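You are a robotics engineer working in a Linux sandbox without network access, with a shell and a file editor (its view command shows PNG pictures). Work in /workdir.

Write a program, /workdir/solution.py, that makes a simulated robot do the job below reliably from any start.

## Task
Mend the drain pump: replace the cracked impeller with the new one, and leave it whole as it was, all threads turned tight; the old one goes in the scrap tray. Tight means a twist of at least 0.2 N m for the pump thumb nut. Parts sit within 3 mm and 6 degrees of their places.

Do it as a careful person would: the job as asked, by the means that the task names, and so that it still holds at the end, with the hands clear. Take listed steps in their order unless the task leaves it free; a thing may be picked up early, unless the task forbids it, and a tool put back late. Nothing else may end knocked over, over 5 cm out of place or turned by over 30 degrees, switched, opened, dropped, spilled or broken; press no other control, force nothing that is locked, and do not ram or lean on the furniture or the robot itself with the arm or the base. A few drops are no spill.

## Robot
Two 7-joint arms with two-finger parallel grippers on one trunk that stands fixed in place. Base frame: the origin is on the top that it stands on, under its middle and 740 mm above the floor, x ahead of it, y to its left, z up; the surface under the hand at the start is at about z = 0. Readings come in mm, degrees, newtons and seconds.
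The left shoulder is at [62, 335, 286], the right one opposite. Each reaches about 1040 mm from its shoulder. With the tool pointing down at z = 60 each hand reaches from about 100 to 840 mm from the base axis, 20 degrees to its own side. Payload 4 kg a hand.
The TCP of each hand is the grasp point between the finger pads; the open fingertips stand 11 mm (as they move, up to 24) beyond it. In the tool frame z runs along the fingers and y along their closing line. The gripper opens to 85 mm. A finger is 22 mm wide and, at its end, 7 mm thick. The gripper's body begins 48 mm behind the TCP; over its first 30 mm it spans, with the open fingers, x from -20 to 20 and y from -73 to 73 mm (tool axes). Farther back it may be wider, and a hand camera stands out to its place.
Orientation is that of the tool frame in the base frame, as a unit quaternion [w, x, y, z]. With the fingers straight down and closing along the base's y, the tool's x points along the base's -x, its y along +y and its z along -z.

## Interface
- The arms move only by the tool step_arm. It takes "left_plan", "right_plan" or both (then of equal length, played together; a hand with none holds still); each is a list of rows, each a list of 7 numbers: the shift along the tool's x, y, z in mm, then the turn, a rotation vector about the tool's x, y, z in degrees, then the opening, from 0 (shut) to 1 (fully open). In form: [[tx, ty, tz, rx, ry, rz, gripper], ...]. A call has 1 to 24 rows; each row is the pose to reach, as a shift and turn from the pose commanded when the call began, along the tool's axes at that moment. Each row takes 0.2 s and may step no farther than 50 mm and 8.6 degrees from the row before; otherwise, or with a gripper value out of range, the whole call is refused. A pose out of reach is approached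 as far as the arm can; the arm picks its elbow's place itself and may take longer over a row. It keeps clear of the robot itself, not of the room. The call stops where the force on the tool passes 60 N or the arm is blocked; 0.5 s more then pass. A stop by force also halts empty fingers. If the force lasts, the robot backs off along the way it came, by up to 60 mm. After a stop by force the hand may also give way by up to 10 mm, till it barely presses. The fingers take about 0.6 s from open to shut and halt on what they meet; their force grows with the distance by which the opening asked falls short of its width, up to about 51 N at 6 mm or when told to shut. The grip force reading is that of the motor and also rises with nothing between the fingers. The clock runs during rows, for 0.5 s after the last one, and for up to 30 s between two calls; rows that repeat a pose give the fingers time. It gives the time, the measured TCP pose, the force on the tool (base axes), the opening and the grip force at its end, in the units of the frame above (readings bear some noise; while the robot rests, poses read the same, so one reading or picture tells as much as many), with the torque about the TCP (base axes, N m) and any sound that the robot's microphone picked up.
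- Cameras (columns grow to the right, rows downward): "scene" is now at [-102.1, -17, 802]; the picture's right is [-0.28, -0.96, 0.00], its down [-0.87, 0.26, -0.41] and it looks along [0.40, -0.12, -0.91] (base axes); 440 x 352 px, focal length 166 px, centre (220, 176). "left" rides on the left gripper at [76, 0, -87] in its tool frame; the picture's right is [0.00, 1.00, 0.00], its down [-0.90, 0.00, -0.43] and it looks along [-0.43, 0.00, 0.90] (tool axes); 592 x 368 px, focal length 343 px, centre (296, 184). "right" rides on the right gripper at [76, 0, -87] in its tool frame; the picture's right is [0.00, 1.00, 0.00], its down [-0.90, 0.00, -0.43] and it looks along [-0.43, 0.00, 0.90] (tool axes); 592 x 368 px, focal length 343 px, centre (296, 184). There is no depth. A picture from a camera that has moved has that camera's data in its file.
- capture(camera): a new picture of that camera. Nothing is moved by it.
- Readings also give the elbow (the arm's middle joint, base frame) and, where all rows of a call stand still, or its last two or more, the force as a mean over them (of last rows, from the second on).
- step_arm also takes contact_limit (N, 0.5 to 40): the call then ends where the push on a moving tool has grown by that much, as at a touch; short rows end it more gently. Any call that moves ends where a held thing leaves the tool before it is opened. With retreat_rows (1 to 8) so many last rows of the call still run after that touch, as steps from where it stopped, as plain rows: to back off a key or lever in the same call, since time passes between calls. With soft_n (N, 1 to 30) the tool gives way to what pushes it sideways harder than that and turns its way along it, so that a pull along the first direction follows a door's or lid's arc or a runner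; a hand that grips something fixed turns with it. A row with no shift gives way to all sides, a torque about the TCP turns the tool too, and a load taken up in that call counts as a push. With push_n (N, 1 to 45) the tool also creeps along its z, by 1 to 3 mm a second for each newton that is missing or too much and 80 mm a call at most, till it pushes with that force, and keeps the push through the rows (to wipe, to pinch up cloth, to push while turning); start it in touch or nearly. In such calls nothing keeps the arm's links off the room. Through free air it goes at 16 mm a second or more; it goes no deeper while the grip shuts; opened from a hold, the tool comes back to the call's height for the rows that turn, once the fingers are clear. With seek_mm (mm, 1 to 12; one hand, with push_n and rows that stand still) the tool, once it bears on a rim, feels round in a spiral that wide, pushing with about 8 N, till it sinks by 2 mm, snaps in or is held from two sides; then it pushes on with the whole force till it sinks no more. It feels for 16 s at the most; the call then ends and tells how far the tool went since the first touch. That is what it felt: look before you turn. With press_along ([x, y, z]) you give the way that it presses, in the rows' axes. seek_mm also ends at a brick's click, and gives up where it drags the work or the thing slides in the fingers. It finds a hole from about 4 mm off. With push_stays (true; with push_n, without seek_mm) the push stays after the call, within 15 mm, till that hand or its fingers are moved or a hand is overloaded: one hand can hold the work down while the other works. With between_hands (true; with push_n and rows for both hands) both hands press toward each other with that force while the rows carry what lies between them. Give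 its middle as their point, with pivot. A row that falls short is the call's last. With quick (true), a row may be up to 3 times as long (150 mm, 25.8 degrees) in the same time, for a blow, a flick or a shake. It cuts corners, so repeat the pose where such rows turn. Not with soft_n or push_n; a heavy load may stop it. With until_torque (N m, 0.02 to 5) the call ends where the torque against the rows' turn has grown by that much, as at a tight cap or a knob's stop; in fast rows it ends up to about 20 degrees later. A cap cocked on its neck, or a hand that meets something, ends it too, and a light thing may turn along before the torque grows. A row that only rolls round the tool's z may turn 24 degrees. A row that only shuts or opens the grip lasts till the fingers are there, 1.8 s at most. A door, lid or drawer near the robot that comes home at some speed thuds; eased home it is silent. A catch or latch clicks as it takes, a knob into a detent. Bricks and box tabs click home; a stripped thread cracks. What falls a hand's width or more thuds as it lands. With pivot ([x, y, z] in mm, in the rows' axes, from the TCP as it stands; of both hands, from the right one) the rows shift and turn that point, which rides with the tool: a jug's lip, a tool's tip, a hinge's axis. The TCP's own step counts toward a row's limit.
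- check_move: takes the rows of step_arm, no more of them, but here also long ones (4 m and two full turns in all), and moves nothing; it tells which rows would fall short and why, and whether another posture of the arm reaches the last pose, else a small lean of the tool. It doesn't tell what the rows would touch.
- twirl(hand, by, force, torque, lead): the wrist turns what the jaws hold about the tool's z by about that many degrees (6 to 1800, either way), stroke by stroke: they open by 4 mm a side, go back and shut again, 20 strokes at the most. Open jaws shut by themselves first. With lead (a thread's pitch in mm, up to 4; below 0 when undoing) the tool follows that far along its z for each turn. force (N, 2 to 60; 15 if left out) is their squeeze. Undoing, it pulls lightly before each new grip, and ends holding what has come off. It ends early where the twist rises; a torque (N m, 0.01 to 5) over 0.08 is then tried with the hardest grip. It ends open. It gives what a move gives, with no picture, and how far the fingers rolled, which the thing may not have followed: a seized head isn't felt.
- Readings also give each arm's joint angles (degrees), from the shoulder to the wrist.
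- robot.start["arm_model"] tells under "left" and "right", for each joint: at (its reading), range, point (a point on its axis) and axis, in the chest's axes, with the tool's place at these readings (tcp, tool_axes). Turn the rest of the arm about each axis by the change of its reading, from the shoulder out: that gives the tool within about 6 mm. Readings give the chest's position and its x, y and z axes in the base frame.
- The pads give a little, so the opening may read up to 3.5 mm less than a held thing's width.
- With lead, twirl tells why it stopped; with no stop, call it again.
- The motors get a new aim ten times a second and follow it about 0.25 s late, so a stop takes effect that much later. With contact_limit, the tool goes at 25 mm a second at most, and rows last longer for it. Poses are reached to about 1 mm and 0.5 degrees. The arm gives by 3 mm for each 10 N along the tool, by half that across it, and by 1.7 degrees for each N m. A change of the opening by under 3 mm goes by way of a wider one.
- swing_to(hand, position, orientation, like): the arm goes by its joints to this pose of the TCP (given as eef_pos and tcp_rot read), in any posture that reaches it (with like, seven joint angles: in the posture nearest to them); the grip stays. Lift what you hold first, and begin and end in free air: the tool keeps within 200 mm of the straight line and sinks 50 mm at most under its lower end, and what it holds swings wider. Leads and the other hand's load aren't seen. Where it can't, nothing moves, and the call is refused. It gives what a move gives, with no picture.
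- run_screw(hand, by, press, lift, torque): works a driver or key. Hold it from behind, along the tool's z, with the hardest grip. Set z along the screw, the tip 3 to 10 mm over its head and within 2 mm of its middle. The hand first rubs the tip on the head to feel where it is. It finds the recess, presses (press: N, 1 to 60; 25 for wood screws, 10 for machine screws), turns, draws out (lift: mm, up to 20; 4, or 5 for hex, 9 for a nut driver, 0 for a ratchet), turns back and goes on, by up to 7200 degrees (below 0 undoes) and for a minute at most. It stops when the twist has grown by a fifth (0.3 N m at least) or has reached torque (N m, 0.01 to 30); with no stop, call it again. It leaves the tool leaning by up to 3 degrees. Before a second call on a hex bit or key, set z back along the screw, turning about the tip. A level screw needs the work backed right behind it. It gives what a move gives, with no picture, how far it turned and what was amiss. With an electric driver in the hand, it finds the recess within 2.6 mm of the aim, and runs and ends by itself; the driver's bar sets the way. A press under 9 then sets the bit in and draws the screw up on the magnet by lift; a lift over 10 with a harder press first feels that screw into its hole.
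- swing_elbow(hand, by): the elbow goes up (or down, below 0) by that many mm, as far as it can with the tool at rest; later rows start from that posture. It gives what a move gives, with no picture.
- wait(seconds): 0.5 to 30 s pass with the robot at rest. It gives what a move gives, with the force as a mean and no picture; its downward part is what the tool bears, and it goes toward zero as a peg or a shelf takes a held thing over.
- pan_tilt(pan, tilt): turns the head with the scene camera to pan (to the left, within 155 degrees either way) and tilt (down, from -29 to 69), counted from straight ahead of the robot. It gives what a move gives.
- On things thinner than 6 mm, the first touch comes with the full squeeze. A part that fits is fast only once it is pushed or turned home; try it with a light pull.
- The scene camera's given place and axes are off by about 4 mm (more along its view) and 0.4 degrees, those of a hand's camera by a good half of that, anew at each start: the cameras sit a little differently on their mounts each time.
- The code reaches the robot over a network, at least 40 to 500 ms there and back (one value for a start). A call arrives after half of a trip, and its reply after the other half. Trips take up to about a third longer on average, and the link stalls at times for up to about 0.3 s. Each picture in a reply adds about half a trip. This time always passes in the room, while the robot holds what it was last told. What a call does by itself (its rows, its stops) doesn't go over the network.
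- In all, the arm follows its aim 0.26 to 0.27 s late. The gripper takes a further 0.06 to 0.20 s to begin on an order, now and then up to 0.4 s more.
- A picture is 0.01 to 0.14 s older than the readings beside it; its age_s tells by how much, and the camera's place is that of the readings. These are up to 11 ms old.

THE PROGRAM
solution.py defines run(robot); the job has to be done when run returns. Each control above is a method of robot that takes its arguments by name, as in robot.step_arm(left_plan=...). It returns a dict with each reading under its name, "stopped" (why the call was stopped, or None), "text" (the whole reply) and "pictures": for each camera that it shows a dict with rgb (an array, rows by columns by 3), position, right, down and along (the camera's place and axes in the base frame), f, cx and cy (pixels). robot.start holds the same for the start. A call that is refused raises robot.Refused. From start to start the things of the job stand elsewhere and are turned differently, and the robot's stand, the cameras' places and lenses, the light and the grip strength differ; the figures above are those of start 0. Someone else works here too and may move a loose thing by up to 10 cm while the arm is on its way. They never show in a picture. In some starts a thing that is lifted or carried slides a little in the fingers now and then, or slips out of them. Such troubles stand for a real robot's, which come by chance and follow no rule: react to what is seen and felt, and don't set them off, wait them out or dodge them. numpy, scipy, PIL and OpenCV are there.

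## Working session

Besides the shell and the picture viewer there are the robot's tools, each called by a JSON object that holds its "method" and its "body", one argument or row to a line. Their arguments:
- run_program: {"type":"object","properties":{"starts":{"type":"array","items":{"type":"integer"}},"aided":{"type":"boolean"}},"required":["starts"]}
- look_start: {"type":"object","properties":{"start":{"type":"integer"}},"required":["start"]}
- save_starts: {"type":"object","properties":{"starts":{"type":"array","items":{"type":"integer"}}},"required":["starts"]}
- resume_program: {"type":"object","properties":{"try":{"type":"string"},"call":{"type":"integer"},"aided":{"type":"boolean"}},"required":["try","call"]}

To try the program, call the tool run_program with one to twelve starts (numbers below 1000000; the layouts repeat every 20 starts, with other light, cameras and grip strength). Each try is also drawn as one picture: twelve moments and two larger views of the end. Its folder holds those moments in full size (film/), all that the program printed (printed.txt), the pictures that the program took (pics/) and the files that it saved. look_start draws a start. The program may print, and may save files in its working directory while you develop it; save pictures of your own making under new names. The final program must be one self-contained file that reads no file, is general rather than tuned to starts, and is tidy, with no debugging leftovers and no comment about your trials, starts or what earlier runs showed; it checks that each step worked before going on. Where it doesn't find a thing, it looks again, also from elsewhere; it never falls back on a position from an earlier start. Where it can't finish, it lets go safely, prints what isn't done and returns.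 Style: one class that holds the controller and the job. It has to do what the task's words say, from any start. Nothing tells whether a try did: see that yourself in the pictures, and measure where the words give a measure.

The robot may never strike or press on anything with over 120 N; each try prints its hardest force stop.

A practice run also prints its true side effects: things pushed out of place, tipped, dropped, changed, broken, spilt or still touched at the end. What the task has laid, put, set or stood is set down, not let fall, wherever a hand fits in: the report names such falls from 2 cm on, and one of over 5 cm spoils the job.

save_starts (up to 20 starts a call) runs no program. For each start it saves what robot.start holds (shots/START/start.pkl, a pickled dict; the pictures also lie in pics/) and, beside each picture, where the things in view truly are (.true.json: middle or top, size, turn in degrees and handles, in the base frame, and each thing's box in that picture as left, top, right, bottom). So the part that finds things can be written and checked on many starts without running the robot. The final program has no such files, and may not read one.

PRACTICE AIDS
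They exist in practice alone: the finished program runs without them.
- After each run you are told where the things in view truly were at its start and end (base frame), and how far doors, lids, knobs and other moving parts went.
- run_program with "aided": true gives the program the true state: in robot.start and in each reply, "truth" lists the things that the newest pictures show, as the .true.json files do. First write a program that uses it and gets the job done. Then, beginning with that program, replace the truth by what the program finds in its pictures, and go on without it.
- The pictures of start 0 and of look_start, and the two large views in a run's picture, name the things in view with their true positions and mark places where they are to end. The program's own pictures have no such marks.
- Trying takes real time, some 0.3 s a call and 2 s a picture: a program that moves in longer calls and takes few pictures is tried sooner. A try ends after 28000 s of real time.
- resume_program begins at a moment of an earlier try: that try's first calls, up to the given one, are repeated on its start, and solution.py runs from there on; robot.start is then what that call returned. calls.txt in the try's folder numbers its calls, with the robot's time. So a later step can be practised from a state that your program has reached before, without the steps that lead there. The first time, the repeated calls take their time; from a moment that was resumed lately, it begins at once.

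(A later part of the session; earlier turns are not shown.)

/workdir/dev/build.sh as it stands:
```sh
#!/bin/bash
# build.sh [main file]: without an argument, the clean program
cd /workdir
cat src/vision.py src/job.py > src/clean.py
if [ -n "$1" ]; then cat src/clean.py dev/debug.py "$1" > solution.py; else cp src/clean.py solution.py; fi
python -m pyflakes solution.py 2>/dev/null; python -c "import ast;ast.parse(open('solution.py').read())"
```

```bash
cd /workdir && sed -n 420,880p src/job.py
```

```text
            before = self.loose["pump"]
            self.travel(self.facing(before[:3, 3] + (0, 0, height), roll) @ frame((0, aside, 0)))
            view = self.look()
            if not self.spot("pump", view) or apart(before, self.loose["pump"]) > 12:
                raise RuntimeError("the pump is not where it was just seen")
            views.append(view)
            arms.extend(view["pose"][:3, 3] - self.tool[:3, 3])
        met, pose, mount = refine(self.pump_shape(), self.loose["pump"], views, (9, 9, 0, 0, 0, 9),
                                  mount_play=MOUNT_PLAY, reaches=(12, 10, 8, 6, 5, 4, 3, 2, 2))
        if met < LIKELY:
            raise RuntimeError("the views of the pump do not agree")
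        slopes = np.vstack([np.hstack([view["pose"][:3, :3], np.eye(3, 2)]) for view in views])
        bias = np.append(np.linalg.lstsq(slopes, arms, rcond=None)[0][3:], 0)
        self.loose["pump"], self.mounts[self.hand] = frame(-bias) @ pose, (mount, bias)

    def measure_fitted(self, name, view):
        """How a part sits on the pump, in the pump's frame, or None where it does not show there."""
        thing, expected = THINGS[name], self.where(name)
        view = dict(view, cover=view["cover"] + self.solids(["pump", *self.fitted.keys() - {name}]))
        yaws = range(-45, 45, 6) if thing["shape"] is IMPELLER else (0,)
        shifts = np.outer(np.arange(-8, 12.0), (0, 0, 1))
        fits = [refine(thing["shape"], guess, [view], (0.1, 0.1, 5, 0, 0, 5 if len(yaws) > 1 else 0))[:2]
                for guess in scan(thing["shape"], [view], [expected @ frame(yaw=yaw) for yaw in yaws], shifts, 2)]
        met, pose = best(fits)
        return np.linalg.inv(self.loose["pump"]) @ pose if met >= FAINT else None

    def measure_hold(self, view, axis, reach):
        """Measures where the held part is along one axis of the tool; a single view does not tell two apart.

        A part that has slid along the fingers may also have swung between the pads; tells whether it has.
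        """
        if self.held in self.fallen:
            return False
        shape, pads = THINGS[self.held]["shape"], self.tool @ frame((0, 0, 13))
        shifts = np.outer(np.arange(-reach, reach + 0.1, 0.5), pads[:3, axis])

        def fit(swings, play):
            play = np.add(play, (0, 0.5, 0, 0, 0, 0 if shape is NUT else 2)) + 3 * np.eye(6)[axis]
            poses = [pads @ pitched(swing) @ np.linalg.inv(pads) @ self.where(self.held) for swing in swings]
            guesses = scan(shape, [view], poses, shifts, 1)
            return best([refine(shape, guess, [view], play, pads)[:2] for guess in guesses])

        met, pose = fit((0,), 0)
        swung_met, swung_pose = fit(range(-28, 29, 4), (1, 0, 0, 0, 2, 0)) if axis == ALONG else (0, pose)
        swung = swung_met > max(FAINT, 1.15 * met + 0.04) and lean_of(np.linalg.inv(pose) @ swung_pose) > 3
        if swung or met >= FAINT:
            self.hold = np.linalg.inv(self.tool) @ (swung_pose if swung else pose)
        return swung

    def survey(self):
        """Clears the view, maps the bare table and finds the pump, the scrap tray and the new impeller."""
        for hand in sorted(SIDES, key=lambda h: -SIDES[h] * self.readings[h + "_eef_pos"][1]):
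            self.park(hand)
        self.call(self.robot.pan_tilt, pan=0, tilt=66)
        view = make_view(self.robot.capture(camera="scene")["pictures"]["scene"])
        self.free, self.to_edge, self.to_wall = map_table(view)
        self.bench = (self.to_edge > 25) & (GRID[..., 0] > 70)
        for name in ("pump", "scrap tray", "new impeller"):
            mask = colour_maps(view, THINGS[name]["level"])[THINGS[name]["colour"]]
            for pose in self.loose.values():
                mask &= distances(pose) > 75
            for _, pose in self.candidates(name, mask)[:1]:
                self.loose[name] = pose
        self.use(self.best_hand(self.loose["pump"][:3, 3]) if "pump" in self.loose else "right")
        for name in ("scrap tray", "new impeller"):
            if name not in self.loose:
                self.find(name)

    # Handling

    def lose(self, name):
        """Notes that a part has fallen, somewhere near its last place."""
        self.loose[name] = frame((*self.where(name)[:2, 3], 0))
        self.fallen.add(name)
        self.fitted.pop(name, None)
        self.held = self.hold = None

    def grips(self, name, goals):
        """Ways to hold an upright part: the tool's pose in the part's frame, the gap, a cost and the goals."""
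        thing = THINGS[name]
        for yaw, tilt in itertools.product(thing["yaws"], range(-30, 31, 10)):
            between_tips = (0, 0, thing["grip"] - 19 + 11 * abs(math.sin(math.radians(tilt))))
            yield tool_down(between_tips, yaw, tilt) @ frame((0, 0, -19)), thing["width"], 0, goals

    def pinches(self, name):
        """The same for a fallen part, which the tool rights by tilting one way to take it and the other to let go."""
        thing, pose = THINGS[name], self.loose[name]
        places = self.free_places(name, SIDES, 5)
        for yaw in math.degrees(math.atan2(pose[2, 1], pose[2, 0])) + np.arange(0, 360, 45):
            along, aslant, up = (pose @ frame(yaw=yaw))[2, :3]
            if abs(aslant) > 0.25:
                continue
            for (rank, (level, width)), world_tilt, depth in itertools.product(
                    enumerate(thing["pinches"]), (-45, -35, -20, 0, 20, 35, 45, 60, 70), (14, 18, 21)):
                tilt = wrap(world_tilt + math.degrees(math.atan2(along, up)) - 12) + 12
                grip = tool_down((0, 0, level), yaw, tilt) @ frame((0, 0, -depth))
                if inside(thing["shape"], apply(grip, hand_points(width + 3))).any():
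                    continue
                for lean in {np.clip(tilt, *limits) - tilt for limits in ((-45, 70), (-40, 55), (-30, 40))}:
                    rest = resting(thing["shape"], pitched(lean) @ frame(yaw=-yaw))
                    cost = 4 * rank + depth / 2 + abs(lean) / 3 + 2 * max(abs(lean) - thing["steady"], 0)
                    yield grip, width, cost, [place @ rest for place in places]

    def clashes(self, pose, name, width):
        """Whether the hand at a pose, open round a part, would meet the table, a wall, the robot or another thing."""
        points = apply(pose, hand_points(width + THINGS[name]["margin"]))
        others = self.solids({*self.loose, *self.fitted} - {name})
        for x, y, _ in (np.zeros(3), *self.shoulder.values()):
            others.append(lathe([(60, 0), (60, 300)], at=frame((x, y, 0))))
        in_the_room = under(self.to_wall, points) * under(self.to_edge, points - LEAFLET_LEAN * points[:, [2]]) > 0
        return points[:, 2].min() < 1 or not in_the_room.all() or inside(others, points, 0.5).any()

    def plan(self, name, ways):
        """The easiest of the ways to move a part, as the hand, its pose on the part, the gap and the goal."""
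        start, options = self.where(name), []
        for (grip, width, cost, goals), hand in itertools.product(ways, SIDES):
            cost += self.strain(hand, start @ grip) + (hand != self.hand) * 1.5
            if cost < math.inf:
                goal = min(goals, key=lambda pose: self.strain(hand, pose @ grip), default=start)
                options.append((cost + self.strain(hand, goal @ grip), hand, grip, width, goal))
        for cost, hand, grip, width, goal in sorted(options, key=lambda option: option[0]):
            if cost < math.inf and not any(self.clashes(pose @ grip, name, width) for pose in (start, goal)):
                return hand, start @ grip, width, goal
        return None

    def come_over(self, name, choose):
        """Brings a hand just over a part, looking on the way; choose gives the hand and its pose on the part."""
        thing = THINGS[name]
        lift = 70
        for _ in range(6):
            hand, aim = choose()
            self.use(hand)
            self.travel(raised(aim, lift))
            if abs(self.gap - thing["width"] - thing["margin"]) > 2:
                self.grip(thing["width"] + thing["margin"])
            view = self.look()
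            seen = self.sight(name, view)
            if seen and name in self.fitted and thing["shape"] is IMPELLER and not self.sits_right(name, view):
                raise RuntimeError(f"the {name} is not seen on its shaft")
            hand, fresh = choose()
            change = untwist(np.linalg.inv(aim) @ fresh)
            if seen and lift < 70 and hand == self.hand and np.abs(change).max() < 6:
                self.settle(self.within_reach(raised(fresh, lift - 4)))
                return fresh
            lift = thing["top"] + 24 - thing["grip"] + 12 if seen else 70
        raise RuntimeError(f"the {name} does not keep still")

    def grasp(self, name, aim, width):
        """Lowers the open fingers round a part and closes them; a loose part that they miss may be upset."""
        if self.lower(aim, 3) < 6:
            self.grip(0)
            if abs(self.gap - width) <= 2.5:
                return
        if name in self.loose:
            self.fallen.add(name)
        raise RuntimeError(f"the fingers did not get hold of the {name}")

    def take_up(self, name, aim):
        """Notes how the closed fingers hold a part, and lifts it; an impeller's blades centre it on the aim."""
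        centred = THINGS[name]["shape"] is IMPELLER and name not in self.fallen
        self.held, self.hold = name, np.linalg.inv(aim if centred else self.tool) @ self.where(name)
        self.fitted.pop(name, None)
        self.loose.pop(name, None)
        self.measure_hold(self.look(), ALONG if centred else ACROSS, 3)
        self.move(raised(self.tool, 30), 6)

    def pick(self, name, goals):
        def choose():
            choice = self.plan(name, self.grips(name, goals))
            if not choice:
                self.sight(name, self.look_at(self.where(name)))
                raise RuntimeError(f"no hand can take the {name} where it is")
            return choice[:2]

        aim = self.come_over(name, choose)
        self.grasp(name, aim, THINGS[name]["width"])
        self.take_up(name, aim)

    def put(self, base, goals, entry):
        """Sets the held part down at one of the goals, given in the frame of a base thing or of the table."""
        name, play = self.held, 3 if base == "pump" else 6

        def aim():
            poses = [(self.loose[base] if base else np.eye(4)) @ goal @ np.linalg.inv(self.hold) for goal in goals]
            pose = min(poses, key=lambda p: self.strain(self.hand, p))
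            if self.strain(self.hand, pose) == math.inf:
                raise RuntimeError(f"the hand cannot reach the place for the {name}")
            return pose

        def line_up(lift):
            for _ in range(4):
                before = aim()
                self.travel(raised(before, lift))
                view = self.look()
                if self.measure_hold(view, ALONG, 14) and base == "pump":
                    raise RuntimeError(f"the {name} has swung round in the fingers")
                if (not base or self.sight(base, view)) and apart(before, aim()) < (15 if lift > entry + 20 else 3):
                    return aim()
            raise RuntimeError(f"the {name} does not line up with its place")

        if base:
            line_up(max(entry + 45, self.clear_height() - aim()[2, 3]))
        for ahead, aside in ((0, 0), (0, 0), (0.9, 0), (-0.9, 0), (0, 0.8), (0, -0.8)) if base == "pump" else ((0, 0),):
            goal = line_up(entry + 8) @ frame((ahead, aside, 0))
            self.settle(raised(goal, entry + 4))
            short = self.lower(raised(goal, -2 * play)) - 2 * play
            if short < play:
                break
            self.move(raised(self.tool, entry + 8 - short), 4)
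        else:
            raise RuntimeError(f"the {name} does not go down into its place")
        pose = raised(self.where(name), -short)
        self.held = self.hold = None
        if base == "pump":
            self.fitted[name] = min(goals, key=lambda g: np.abs(self.loose["pump"] @ g - pose).sum())
        else:
            self.loose[name] = frame(pose[:3, 3], yaw_of(pose))
        self.grip(self.gap + THINGS[name]["margin"])
        self.move(self.within_reach(raised(self.tool, 35)), 8)

    def free_places(self, name, hands, count=1):
        """Poses for a part at the best bare spots of the table that the given hands reach."""
        room, poses = THINGS[name]["room"], []
        cost = distances(self.loose["pump"]) + 10 * np.maximum(room + 10 - self.free, 0) + 1e4 * ~self.bench
        for pillar in (np.zeros(3), *self.shoulder.values()):
            cost += 10 * np.maximum(150 + room - distances(frame(pillar)), 0)
        for other, pose in self.loose.items():
            if other != name:
                cost += 20 * np.maximum(room + THINGS[other]["room"] - distances(pose), 0)
        for hand in hands:
            cost += 10 * np.maximum(abs(distances(frame(self.shoulder[hand])) - 510) - 150, 0)
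        for _ in range(count):
            place = cheapest(cost)
            poses += [place @ frame(yaw=yaw) for yaw in range(0, 360, 30)]
            cost[distances(place) < 80] = math.inf
        return poses

    def set_down(self, goals):
        """Sets the held part on the table; a spot that turns out to be taken is struck from the map."""
        try:
            self.put(None, goals, 0)
        except RuntimeError:
            self.free = np.minimum(self.free, np.maximum(distances(goals[0]) - 30, 0))
            raise

    def set_aside(self, hands=()):
        """Stands the held part on the table or, if it is only pinched, lays it there as it is."""
        name, rest = self.held, np.eye(4)
        if name in self.fallen:
            rest = resting(THINGS[name]["shape"], frame(turn=self.where(name)[:3, :3]))
        self.set_down([place @ rest for place in self.free_places(name, {self.hand, *hands})])

    def stand_up(self, name):
        """Stands a fallen part on the table again; from upside down that may take more than one turn."""
        for _ in range(5):
            self.find(name)
            if stands(self.loose[name]) and apart(self.loose[name], self.loose["scrap tray"]) > 90:
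                return self.fallen.remove(name)
            choice = self.plan(name, self.pinches(name))
            if not choice:
                raise RuntimeError(f"no hand can take the {name} as it lies")
            hand, aim, width, goal = choice
            self.use(hand)
            self.travel(raised(aim, 50))
            self.grip(width + THINGS[name]["margin"])
            self.settle(raised(aim, 40))
            self.grasp(name, aim, width)
            self.take_up(name, aim)
            self.set_down([goal])
        raise RuntimeError(f"the {name} does not stay upright")

    def carry(self, name, base, goals, entry):
        """Takes a part to a base thing, by way of the table where no hand reaches both places well."""
        def placed_goals():
            return [self.loose[base] @ goal for goal in goals]

        if not self.plan(name, self.grips(name, placed_goals())):
            self.pick(name, [])
            self.set_aside(SIDES)
        self.pick(name, placed_goals())
        self.put(base, goals, entry)

    def sits_right(self, name, view):
        """Whether a view shows a part on the pump at the height that it should have; notes how it is turned."""
        pose = self.measure_fitted(name, view)
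        if pose is None or abs(pose[2, 3] - self.fitted[name][2, 3]) > 2:
            return False
        self.fitted[name] = frame(self.fitted[name][:3, 3], yaw_of(pose))
        return True

    def is_in_place(self, name):
        """Checks by eye that a part is on the pump as it should be, from where the hand is or else from two sides."""
        view = self.look()
        if self.sight("pump", view) and self.sits_right(name, view):
            return True
        for roll in (70, -70):
            self.travel(self.facing((*self.where(name)[:2, 3], self.clear_height()), roll))
            view = self.look()
            if self.sight("pump", view) and self.sits_right(name, view):
                return True
        return False

    def fit(self, name):
        """Puts a part on the pump; a nut comes to rest on top of its thread."""
        thing = THINGS[name]
        if name not in self.fitted:
            seat = raised(thing["seat"], THREAD if name in NUTS else 0)
            self.carry(name, "pump", [seat @ frame(yaw=a) for a in range(0, 360, thing["period"])], thing["entry"])
            if not self.is_in_place(name):
                self.lose(name)
                raise RuntimeError(f"the {name} is not in its place on the pump")

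    # Turning the nuts

    def on_nut(self, name, roll):
        return self.facing((*self.where(name)[:2, 3], TURNING_HEIGHT), roll)

    def come_to_nut(self, name, roll):
        hand = self.best_hand(self.loose["pump"][:3, 3])
        self.use(hand)
        aim = self.come_over(name, lambda: (hand, self.on_nut(name, roll)))
        self.grip(NUT_WIDTH + 6)
        if self.lower(aim, 3) > 3:
            raise RuntimeError(f"the fingers met something on their way down round the {name}")
        self.settle(aim)

    def close_on(self, name, opening=0):
        self.grip(opening)
        if abs(self.gap - NUT_WIDTH) > 2.5:
            raise RuntimeError(f"the fingers closed to {self.gap} mm instead of holding the {name}")

    def turn(self, by, per_row, **guard):
        """Rolls the hand as a nut goes on its thread, clockwise from above; tells if it was stopped."""
        shares = np.linspace(0, 1, math.ceil(abs(by) / per_row) + 1)[1:]
        return self.play(np.outer(shares, (0, 0, PITCH * by / 360, 0, 0, by)), **guard)

    def new_grip(self, name, roll, look):
        """Opens the fingers round a nut, rolls back and centres on it again."""
        self.grip(NUT_WIDTH + 6)
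        if self.turn(self.roll(self.hand, self.tool) - roll, 24):
            raise RuntimeError("the hand was stopped as it rolled back")
        if look:
            before = self.where(name)
            if not self.spot("pump", self.look()) or apart(before, self.where(name)) > 5:
                raise RuntimeError("the pump has shifted under the hand")
        self.settle(self.on_nut(name, roll))

    def advance(self, name, by):
        """Keeps count of how high a nut is on its thread."""
        seat = THINGS[name]["seat"]
        self.fitted[name] = raised(seat, np.clip(self.fitted[name][2, 3] - seat[2, 3] - PITCH * by / 360, 0, THREAD))

    def unscrew(self, name):
        """Turns a nut off its stud and ends with it in the fingers."""
        self.come_to_nut(name, -90)
        self.close_on(name)
        self.turn(-36, 4, push_n=10)
        for count in range(24):
            self.new_grip(name, -90, count % 3 == 0)
            self.close_on(name, NUT_WIDTH - 3.5)
            at_the_top = self.fitted[name][2, 3] - THINGS[name]["seat"][2, 3] >= THREAD
            if self.turn(-180, 15):
                raise RuntimeError(f"the hand was stopped as it undid the {name}")
            self.advance(name, -180)
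            if at_the_top:
                self.close_on(name)
                before = self.tool
                if not self.move(raised(before, THREAD + 2), 1, contact_limit=2.5):
                    self.fitted[name] = raised(self.fitted[name], self.tool[2, 3] - before[2, 3])
                    return self.take_up(name, self.tool)
        raise RuntimeError(f"the {name} does not come off its thread")

    def tighten(self, name, torque):
        """Turns a nut on slowly, pressing the pump to the table; tells whether the twist reached the torque."""
        self.new_grip(name, 40, True)
        self.close_on(name)
        self.play(np.zeros((3, 6)), push_n=12)
        return bool(self.turn(60, 2.5, push_n=12, until_torque=torque))

    def screw_on(self, name):
        """Runs a nut down its thread and turns it tight."""
        self.come_to_nut(name, 90)
        for count in range(24):
            self.close_on(name, NUT_WIDTH - 3.5)
            met = self.turn(180, 15, until_torque=0.1)
            self.advance(name, 90 - self.roll(self.hand, self.tool))
            if met:
                self.tighten(name, TIGHT)
            if met and self.tighten(name, PROOF):
                self.advance(name, 360 * THREAD / PITCH)
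                self.grip(NUT_WIDTH + 6)
                self.move(raised(self.tool, 35), 8)
                if self.is_in_place(name):
                    return
                raise RuntimeError(f"the {name} is stiff but not seen down on the cover")
            self.new_grip(name, 90, count % 3 == 2)
        raise RuntimeError(f"the {name} does not get tight")

    # The job

    def take_off(self, name):
        """Takes a nut or the cover off the pump and stands it on the table."""
        if name in self.fitted:
            if name in NUTS:
                self.unscrew(name)
            else:
                self.pick(name, [])
            self.set_aside()

    def scrap(self, name):
        """Lays a part in the middle of the scrap tray and checks that it is there."""
        goals = [frame((0, 0, TRAY_FLOOR), yaw) for yaw in range(0, 360, 30)]
        if name in self.fitted or apart(self.loose[name], self.loose["scrap tray"]) > 40:
            self.carry(name, "scrap tray", goals, 12)
        self.sight(name)
        if apart(self.loose[name], self.loose["scrap tray"]) > 40:
            raise RuntimeError(f"the {name} is not in the scrap tray")

    def fasten(self, name):
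        self.fit(name)
        self.screw_on(name)

    def free_the_hand(self):
        """Sets down what the hand carries, or opens it a little, and takes it up clear of the work."""
        if self.held:
            self.set_aside()
        elif self.hand not in self.parked:
            self.grip(max(self.gap + 6, 32))
            self.rise()

    def attempt(self, step, *arguments):
        """Tries a step a few times, each time with a free hand; tells whether it worked."""
        for count in range(5):
            try:
                if count:
                    self.free_the_hand()
                    for name in sorted(self.fallen):
                        self.stand_up(name)
                step(*arguments)
                return True
            except (RuntimeError, self.robot.Refused) as trouble:
                print(f"Trouble: {trouble}")
        return False

    def run(self):
        steps = [("find the pump, the scrap tray and the new impeller", self.survey),
                 *((f"take the {name} off", self.take_off, name) for name in (*NUTS, "cover")),
                 ("lay the cracked impeller in the scrap tray", self.scrap, "cracked impeller"),
                 *((f"fit the {name}", self.fit, name) for name in ("new impeller", "cover")),
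                 *((f"screw the {name} on tight", self.fasten, name) for name in NUTS)]
        while steps and self.attempt(*steps[0][1:]):
            steps.pop(0)
        if steps:
            self.attempt(self.free_the_hand)
        self.attempt(self.park, self.hand)
        print("Not done: " + "; ".join(step[0] for step in steps) if steps else "The pump is mended.")


def run(robot):
    PumpRepair(robot).run()
```

```bash
cd /workdir && cat dev/debug.py dev/m_drop.py dev/m_all.py dev/ed.py dev/t11.py; ls runs
```

```text
# ---- development logging
import time as _time, traceback as _tb, pickle as _pk
np.set_printoptions(precision=2, suppress=True, linewidth=220)
_S = dict(job=None, truth={}, n=0, depth=0, fits=[], pic=None)
_NAMES = {'pump': 'drain pump motor', 'cover': 'pump cover', 'first nut': 'pump thumb nut', 'second nut': 'pump thumb nut'}
_LOG = open('log.txt', 'w')
def _log(*a):
    j = _S['job']; print('%6.1f' % j.readings['t'], '  ' * _S['depth'], *a, flush=True, file=_LOG)
def _note(rep):
    t = rep.get('truth') if isinstance(rep, dict) else None
    if t:
        new = {}
        for x in (t['things'] if isinstance(t, dict) else t): new.setdefault(x['name'], []).append(x)
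        _S['truth'].update(new)
def _true(name, pose=None):
    l = _S['truth'].get(_NAMES.get(name, name))
    if not l: return ''
    t = l[0] if pose is None else min(l, key=lambda t: math.dist(t['centre'][:2], pose[:2, 3]))
    return 'TRUE %s z%s yaw %s tilt %s' % (t['centre'][:2], t['foot_top_z'][0], t['yaw'], t['tilt'])
def _ps(p): return '(%.1f %.1f %.1f y%.1f l%.1f)' % (*p[:3, 3], yaw_of(p), min(lean_of(p), 180 - lean_of(p)))
class _Robot:
    def __init__(s, r): s.r = r; s.start = r.start; s.Refused = r.Refused; s.calls = 0
    def __getattr__(s, k):
        f = getattr(s.r, k)
        def g(**kw):
            rep = f(**kw); _note(rep); s.calls += 1
            if k == 'capture': _S['n'] += 1
            else:
                j = _S['job']; h = j.hand
                x = [l for l in rep['text'].split('\n') if l.strip() and not l.startswith(('left', 'right', 'chest', 'head', 't:', 'truth'))]
                if k != 'step_arm' or x or _VERBOSE:
                    _log('#%d' % s.calls, k, {a: b for a, b in kw.items() if 'plan' not in a and a not in ('position', 'orientation', 'like')}, rep[h + '_eef_pos'], 'F', rep[h + '_contact_force'], 'T', rep[h + '_ft_torque'][2], 'gap', rep[h + '_finger_gap'], 'q', [round(a) for a in rep[h + '_joint angles']], 'elb', [round(a) for a in rep[h + '_elbow']], str(x)[:150] if x else '')
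            return rep
        return g
_refine = refine
def refine(shape, pose, views, *a, **k):
    r = _refine(shape, pose, views, *a, **k); _S['fits'].append((r, shape, views[-1])); return r
def _overlay(tag):
    if not _S['fits']: return 'no fit'
    (met, pose, mount), shape, view = max(_S['fits'], key=lambda f: f[0][0])
    view = dict(view, pose=view['pose'] @ mount)
    im = cv2.resize((255 * (np.clip(view['rgb'][:, :, ::-1], 0, 255) / 255) ** 0.8).astype(np.uint8), None, fx=2, fy=2)
    for q in pixels(view, visible_edges(placed(shape, pose), view)[0]): cv2.circle(im, tuple(int(v) for v in np.round(q * 2 + 0.5)), 1, (0, 0, 255), -1)
    cv2.putText(im, '%d %s %.2f' % (_S['n'], tag, met), (8, 30), 0, 1, (0, 255, 0), 2)
    cv2.imwrite('fit_%03d_%s.jpg' % (_S['n'], tag.replace(' ', '_')), im)
    out = 'met %.2f of %d %s' % (met, len(_S['fits']), np.array(sorted((f[0][0] for f in _S['fits']), reverse=True)[1:5]))
    _S['fits'].clear(); return out
def _wrap(name, after=None, enter=False):
    f = getattr(PumpRepair, name, None)
    if f is None: return
    def g(self, *a, **k):
        if enter:
            _log('>', name, *[x for x in a if isinstance(x, (str, int, float))], self.hand, '#%d' % self.robot.calls); _S['depth'] += 1
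        else: _S['fits'].clear()
        t0 = _time.process_time()
        try: r = f(self, *a, **k)
        except (RuntimeError, self.robot.Refused): raise
        finally:
            if enter: _S['depth'] -= 1
        if after: after(self, a, r, _time.process_time() - t0)
        return r
    setattr(PumpRepair, name, g)
_wrap('spot', lambda s, a, r, dt: _log('pic', _S['n'], 'spot', a[0], r, _overlay('spot ' + a[0]), _ps(s.loose[a[0]]) if a[0] in s.loose else None, _true(a[0], s.loose.get(a[0])), '%.1fs' % dt))
_wrap('measure_hold', lambda s, a, r, dt: _log('pic', _S['n'], 'hold', a[1], s.held, 'SWUNG' if r else '', _overlay('hold ' + s.held), s.hold[:3, 3], _ps(s.where(s.held)), _true(s.held, s.where(s.held)), '%.1fs' % dt))
_wrap('measure_fitted', lambda s, a, r, dt: _log('pic', _S['n'], 'fitted', a[0], _overlay('fitted ' + a[0]), None if r is None else _ps(r), _true(a[0], s.where(a[0]))))
_wrap('calibrate', lambda s, a, r, dt: _log('mount', untwist(s.mounts[s.hand][0]), 'bias', s.mounts[s.hand][1], 'met %.2f' % _S['fits'][-1][0][0], _ps(s.loose['pump']), _true('pump')), True)
_wrap('lower', lambda s, a, r, dt: _log('lower short %.1f' % r, _ps(s.tool)) if abs(r) > 1 else None)
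def _rel(s, name):
    l = _S['truth'].get('pump thumb nut'); m = _S['truth'].get('drain pump motor')
    if l and m:
        t = min(l, key=lambda t: math.dist(t['centre'][:2], s.where(name)[:2, 3])); return 'nut rel %d z %s motor %s %s' % ((t['yaw'] - m[0]['yaw']) % 360, t['centre'][2], m[0]['centre'], m[0]['yaw'])
_wrap('tighten', lambda s, a, r, dt: _log('tighten', a, r, 'turned %.1f' % (40 - s.roll(s.hand, s.tool)), _ps(s.tool), _rel(s, a[0])))
_wrap('advance', lambda s, a, r, dt: _log('advance %.0f' % a[1], 'z %.1f' % s.fitted[a[0]][2, 3], _ps(s.tool), 'gf', s.readings[s.hand + '_grasp_force'], 'elb', [round(x) for x in s.readings[s.hand + '_elbow']], _rel(s, a[0])))
_wrap('examine', lambda s, a, r, dt: _log('pic', _S['n'], 'examine', a[0], r, _overlay('examine ' + a[0]), _ps(s.loose[a[0]]) if a[0] in s.loose else None, 'lean %.0f' % lean_of(s.loose[a[0]]) if a[0] in s.loose else None, _true(a[0], s.loose.get(a[0])), '%.1fs' % dt))
_wrap('plan', lambda s, a, r, dt: _log('plan', a[0], r and (r[0], _ps(r[1]), 'camz %.2f' % r[1][2, 0], r[2], _ps(r[3])), '%.1fs' % dt) if a[0] in s.fallen or not r else None)
_wrap('free_places', lambda s, a, r, dt: _log('free place', a[0], r[0][:2, 3]))
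for _n in ('survey', 'find', 'take_off', 'scrap', 'fit', 'fasten', 'pick', 'put', 'free_the_hand', 'stand_up'): _wrap(_n, None, True)
def _dump(j):
    _pk.dump({k: v for k, v in j.__dict__.items() if k not in ('robot',) and k != 'readings'}, open('state_%04d.pkl' % j.robot.calls, 'wb'))
_attempt = PumpRepair.attempt
def _att(self, step, *a):
    _dump(self); _log('STEP', a, '#%d' % self.robot.calls); return _attempt(self, step, *a)
PumpRepair.attempt = _att
_print = print
def print(*a, **k):
    if 'file' not in k: _log('!!!!', *a); a = ('%.0f s #%d' % (_S['job'].readings['t'], _S['job'].robot.calls),) + a
    _print(*a, **k)
def _restore(robot, run, call):
    import json, glob
    from PIL import Image
    j = PumpRepair.__new__(PumpRepair); j.robot = _Robot(robot); j.readings = dict(robot.start); j.robot.calls = call
    j.fallen = set()
    j.__dict__.update(_pk.load(open('/workdir/runs/%s/state_%04d.pkl' % (run, call), 'rb')))
    f = sorted(glob.glob('/workdir/runs/%s/pics/0*_scene.json' % run))[1]
    p = json.load(open(f)); p['rgb'] = np.array(Image.open(f[:-5] + '.png').convert('RGB'))
    j.free, j.to_edge, j.to_wall = map_table(make_view(p)); j.bench = (j.to_edge > 25) & (GRID[..., 0] > 70)
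    return j
_examine = PumpRepair.examine
def _ex(self, name, views, place):
    _pk.dump((name, [{k: (v.astype(np.float16) if k == 'rgb' else v) for k, v in w.items() if k != 'tone'} for w in views], place, {k: v for k, v in self.__dict__.items() if k not in ('robot', 'readings', 'free')}, _S['truth']), open('examine_%03d.pkl' % _S['n'], 'wb'))
    return _examine(self, name, views, place)
PumpRepair.examine = _ex
_FROM = None
def run(robot):
    j = _S['job'] = _restore(robot, *_FROM) if _FROM else PumpRepair(_Robot(robot)); _note(robot.start)
    t0 = _time.time()
    try: _main(j)
    except Exception: _tb.print_exc(file=__import__('sys').stdout)
    print('END real %.0f s, cpu %.0f s, pics %d calls %d' % (_time.time() - t0, _time.process_time(), _S['n'], j.robot.calls))
_VERBOSE = False
_FROM = ('019_start4', 284)
def _drop(j, name, to, tilt=0):
    def go():
        j.pick(name, [])
        j.rise()
        here = j.tool
        goal = frame(np.subtract((*to, 0), (*here[:2, 3], 0))) @ here
        if tilt: j.move(here @ pitched(tilt)); goal = goal @ pitched(tilt)
        half = frame((j.tool[:3, 3] - goal[:3, 3]) * min(1, 70 / apart(j.tool, goal))) @ goal
        j.move(half); j.lose(name); j.opening[j.hand] = 50; j.move(goal)
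        j.loose[name] = frame((*j.tool[:2, 3], 0))
    _log('DROP', name, to, tilt)
    if not j.attempt(go): return False
    j.free_the_hand()
    ok = j.attempt(lambda: name in j.fallen and j.stand_up(name))
    print(name, ok)
    return ok
def _main(j):
    for name, to, tilt in _DROPS:
        if not _drop(j, name, to, tilt): j.fallen.discard(name); j.attempt(j.free_the_hand)
    j.attempt(j.park, j.hand)
_DROPS = [('first nut', (330, 60), 0), ('new impeller', (300, 120), 0), ('second nut', (300, 0), 0), ('cracked impeller', (330, -60), 0), ('cover', (330, 100), 0)]
_VERBOSE = False
def _main(j): j.run()
class F:
    def __init__(s,p): s.p='/workdir/'+p; s.t=open(s.p).read()
    def sub(s,a,b,n=1):
        assert s.t.count(a)==n,(s.t.count(a),a)
        s.t=s.t.replace(a,b)
    def cut(s,start,end,new):
        assert s.t.count(start)==1,(s.t.count(start),start)
        a=s.t.index(start); b=s.t.index(end,a+1); s.t=s.t[:a]+new+s.t[b:]
    def save(s): open(s.p,'w').write(s.t)
import sys; sys.path.insert(0,'/workdir/src')
from clean import *
import clean,pickle,glob,time
np.set_printoptions(precision=1,suppress=True,linewidth=200)
N={'cover':'pump cover','first nut':'pump thumb nut','second nut':'pump thumb nut'}
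b0=clean.best
def bb(f):
    global LAST; LAST=list(f); return b0(LAST)
clean.best=bb
def case(f):
    name,views,place,d,truth=pickle.load(open(f,'rb'))
    for v in views: v['rgb']=v['rgb'].astype(np.float32); v['tone']=16*np.sqrt(v['rgb']+8)
    j=PumpRepair.__new__(PumpRepair); j.__dict__.update(d); j.free=np.full(GRID.shape[:2],200.)
    return j,name,views,place,truth
def test(f,rename=None,plan=True):
    j,name,views,place,truth=case(f)
    if rename: name=rename; j.fallen.add(name)
    t=time.time(); ok=j.examine(name,views,place); p=j.loose[name]
    c=apply(p,(0,0,THINGS[name]['top']/2))
    tr=min(truth[N.get(name,name)],key=lambda x:math.dist(x['centre'],c))
    print(f[-24:],name,ok,c,'lean %.0f'%lean_of(p),'TRUE',tr['centre'],tr['tilt'],np.array([(m*100,lean_of(q)) for m,q in sorted(LAST,key=lambda x:-x[0])[:5]]).astype(int).tolist(),len(LAST),'%.1fs'%(time.time()-t))
    if plan and ok and not stands(p):
        t=time.time(); r=j.plan(name,j.pinches(name))
        if r:
            h,aim,w,goal=r; rel=goal@np.linalg.inv(p)@aim
            tl=lambda T:math.degrees(math.atan2(T[2,0],-T[2,2]))
            print('     plan',h,aim[:3,3],'tilt %.0f roll %.0f'%(tl(aim),j.roll(h,aim)),w,'->',rel[:3,3],'tilt %.0f roll %.0f lean %.0f'%(tl(rel),j.roll(h,rel),lean_of(goal)),'%.1fs'%(time.time()-t))
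        else: print('     no plan')
    return j
if __name__=='__main__':
    from multiprocessing import Pool
    def go(a): test(*a); sys.stdout.flush()
    fs=[(f,) for r in sys.argv[1:] for f in sorted(glob.glob(f'/workdir/runs/{r}/examine_*.pkl'))]
    with Pool(3) as p: p.map(go,fs,1)
002_start1
003_start0
004_start0
005_start0
006_start0
007_start0
008_start0
009_start0
010_start0
011_start0
012_start0
013_start0
014_start0
015_start0
016_start1
016_start12
016_start19
016_start4
017_start0
017_start1
018_start2
018_start3
019_start11
019_start12
019_start3
019_start4
020_start12
021_start4
```

```bash
cd /workdir && dev/build.sh dev/m_drop.py
```

```text
(no output)
```

{"method": "resume_program", "body": {
  "try": "019_start4",
  "call": 284,
  "aided": true
}}

```text
start 4: the program ran to its end; ended at 1110 s after 392 calls; force stops 0; side effects: pmp worn was dropped, not set down; picture: runs/022_start4/film.png
truly, at the start (base frame, mm): drain pump motor middle [154.0, -116.0, 42.0], turned -70.0 degrees; new impeller middle [161.0, 37.0, 9.0], turned 153.0 degrees; pump cover middle [139.0, -121.0, 82.0], turned -70.0 degrees; pump thumb nut middle [137.0, -71.0, 84.0], turned -70.0 degrees; pump thumb nut middle [170.0, -161.0, 84.0], turned -70.0 degrees; pmp scrap top [249.0, -317.0, 4.0], turned -83.0 degrees; drain pump leaflet middle [504.0, -18.0, 133.0], turned -85.0 degrees; red tea towel middle [280.0, -535.0, 21.0], its own corners [[154.0, -539.0, 1.0], [245.0, -585.0, 1.0], [419.0, -485.0, 1.0], [310.0, -582.0, 23.0]], 19% lying open; scrap tray middle [249.0, -317.0, 7.0], turned -83.0 degrees
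truly, at the end (base frame, mm): drain pump motor middle [149.0, -118.0, 42.0], turned -61.0 degrees; new impeller middle [161.0, 37.0, 9.0], turned 153.0 degrees; pump cover middle [334.0, 70.0, 24.0], turned 60.0 degrees; pump thumb nut middle [436.0, -282.0, 11.0], turned 69.0 degrees; pump thumb nut middle [140.0, -21.0, 12.0], turned 154.0 degrees; cracked impeller middle [300.0, -70.0, 9.0], turned -136.0 degrees; pmp scrap top [249.0, -317.0, 4.0], turned -83.0 degrees
s sent (None)
877 s #542 Trouble: the left hand did not get where it was sent (None)
878 s #544 Trouble: the left hand did not get where it was sent (None)
914 s #571 Trouble: the left hand did not get where it was sent (stopped in row 19 (left hand): the arm was blocked; the commanded pose is now the measured one)
928 s #579 Trouble: the left hand did not get where it was sent (stopped in row 19 (left hand): the arm was blocked (upper arm on something outside); the commanded pose is now the measured one)
940 s #586 Trouble: the left hand did not get where it was sent (stopped in row 19 (left hand): the arm was blocked (upper arm on something outside); the commanded pose is now the measured one)
952 s #593 Trouble: the left hand did not get where it was sent (stopped in row 19 (left hand): the arm was blocked (upper arm on something outside); the commanded pose is now the measured one)
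966 s #600 Trouble: the left hand did not get where it was sent (stopped in row 19 (left hand): the arm was blocked; the commanded pose is now the measured one)
966 s #600 second nut False
1003 s #627 Trouble: no hand can take the cracked impeller as it lies
1022 s #636 Trouble: no hand can take the cracked impeller as it lies
1041 s #645 Trouble: no hand can take the cracked impeller as it lies
1060 s #654 Trouble: no hand can take the cracked impeller as it lies
1079 s #663 Trouble: no hand can take the cracked impeller as it lies
1079 s #663 cracked impeller False
1087 s #665 Trouble: the left hand did not get where it was sent (stopped in row 12 (left hand): the arm was blocked (upper arm on something outside); the commanded pose is now the measured one)
1089 s #667 Trouble: the left hand did not get where it was sent (stopped in row 3 (left hand): the arm was blocked (upper arm on something outside); the commanded pose is now the measured one)
1091 s #669 Trouble: the left hand did not get where it was sent (stopped in row 3 (left hand): the arm was blocked (upper arm on something outside); the commanded pose is now the measured one)
1093 s #671 Trouble: the left hand did not get where it was sent (stopped in row 3 (left hand): the arm was blocked (upper arm on something outside); the commanded pose is now the measured one)
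1095 s #673 Trouble: the left hand did not get where it was sent (stopped in row 3 (left hand): the arm was blocked (upper arm on something outside); the commanded pose is now the measured one)
1110 s #676 END real 483 s, cpu 65 s, pics 83 calls 676
```

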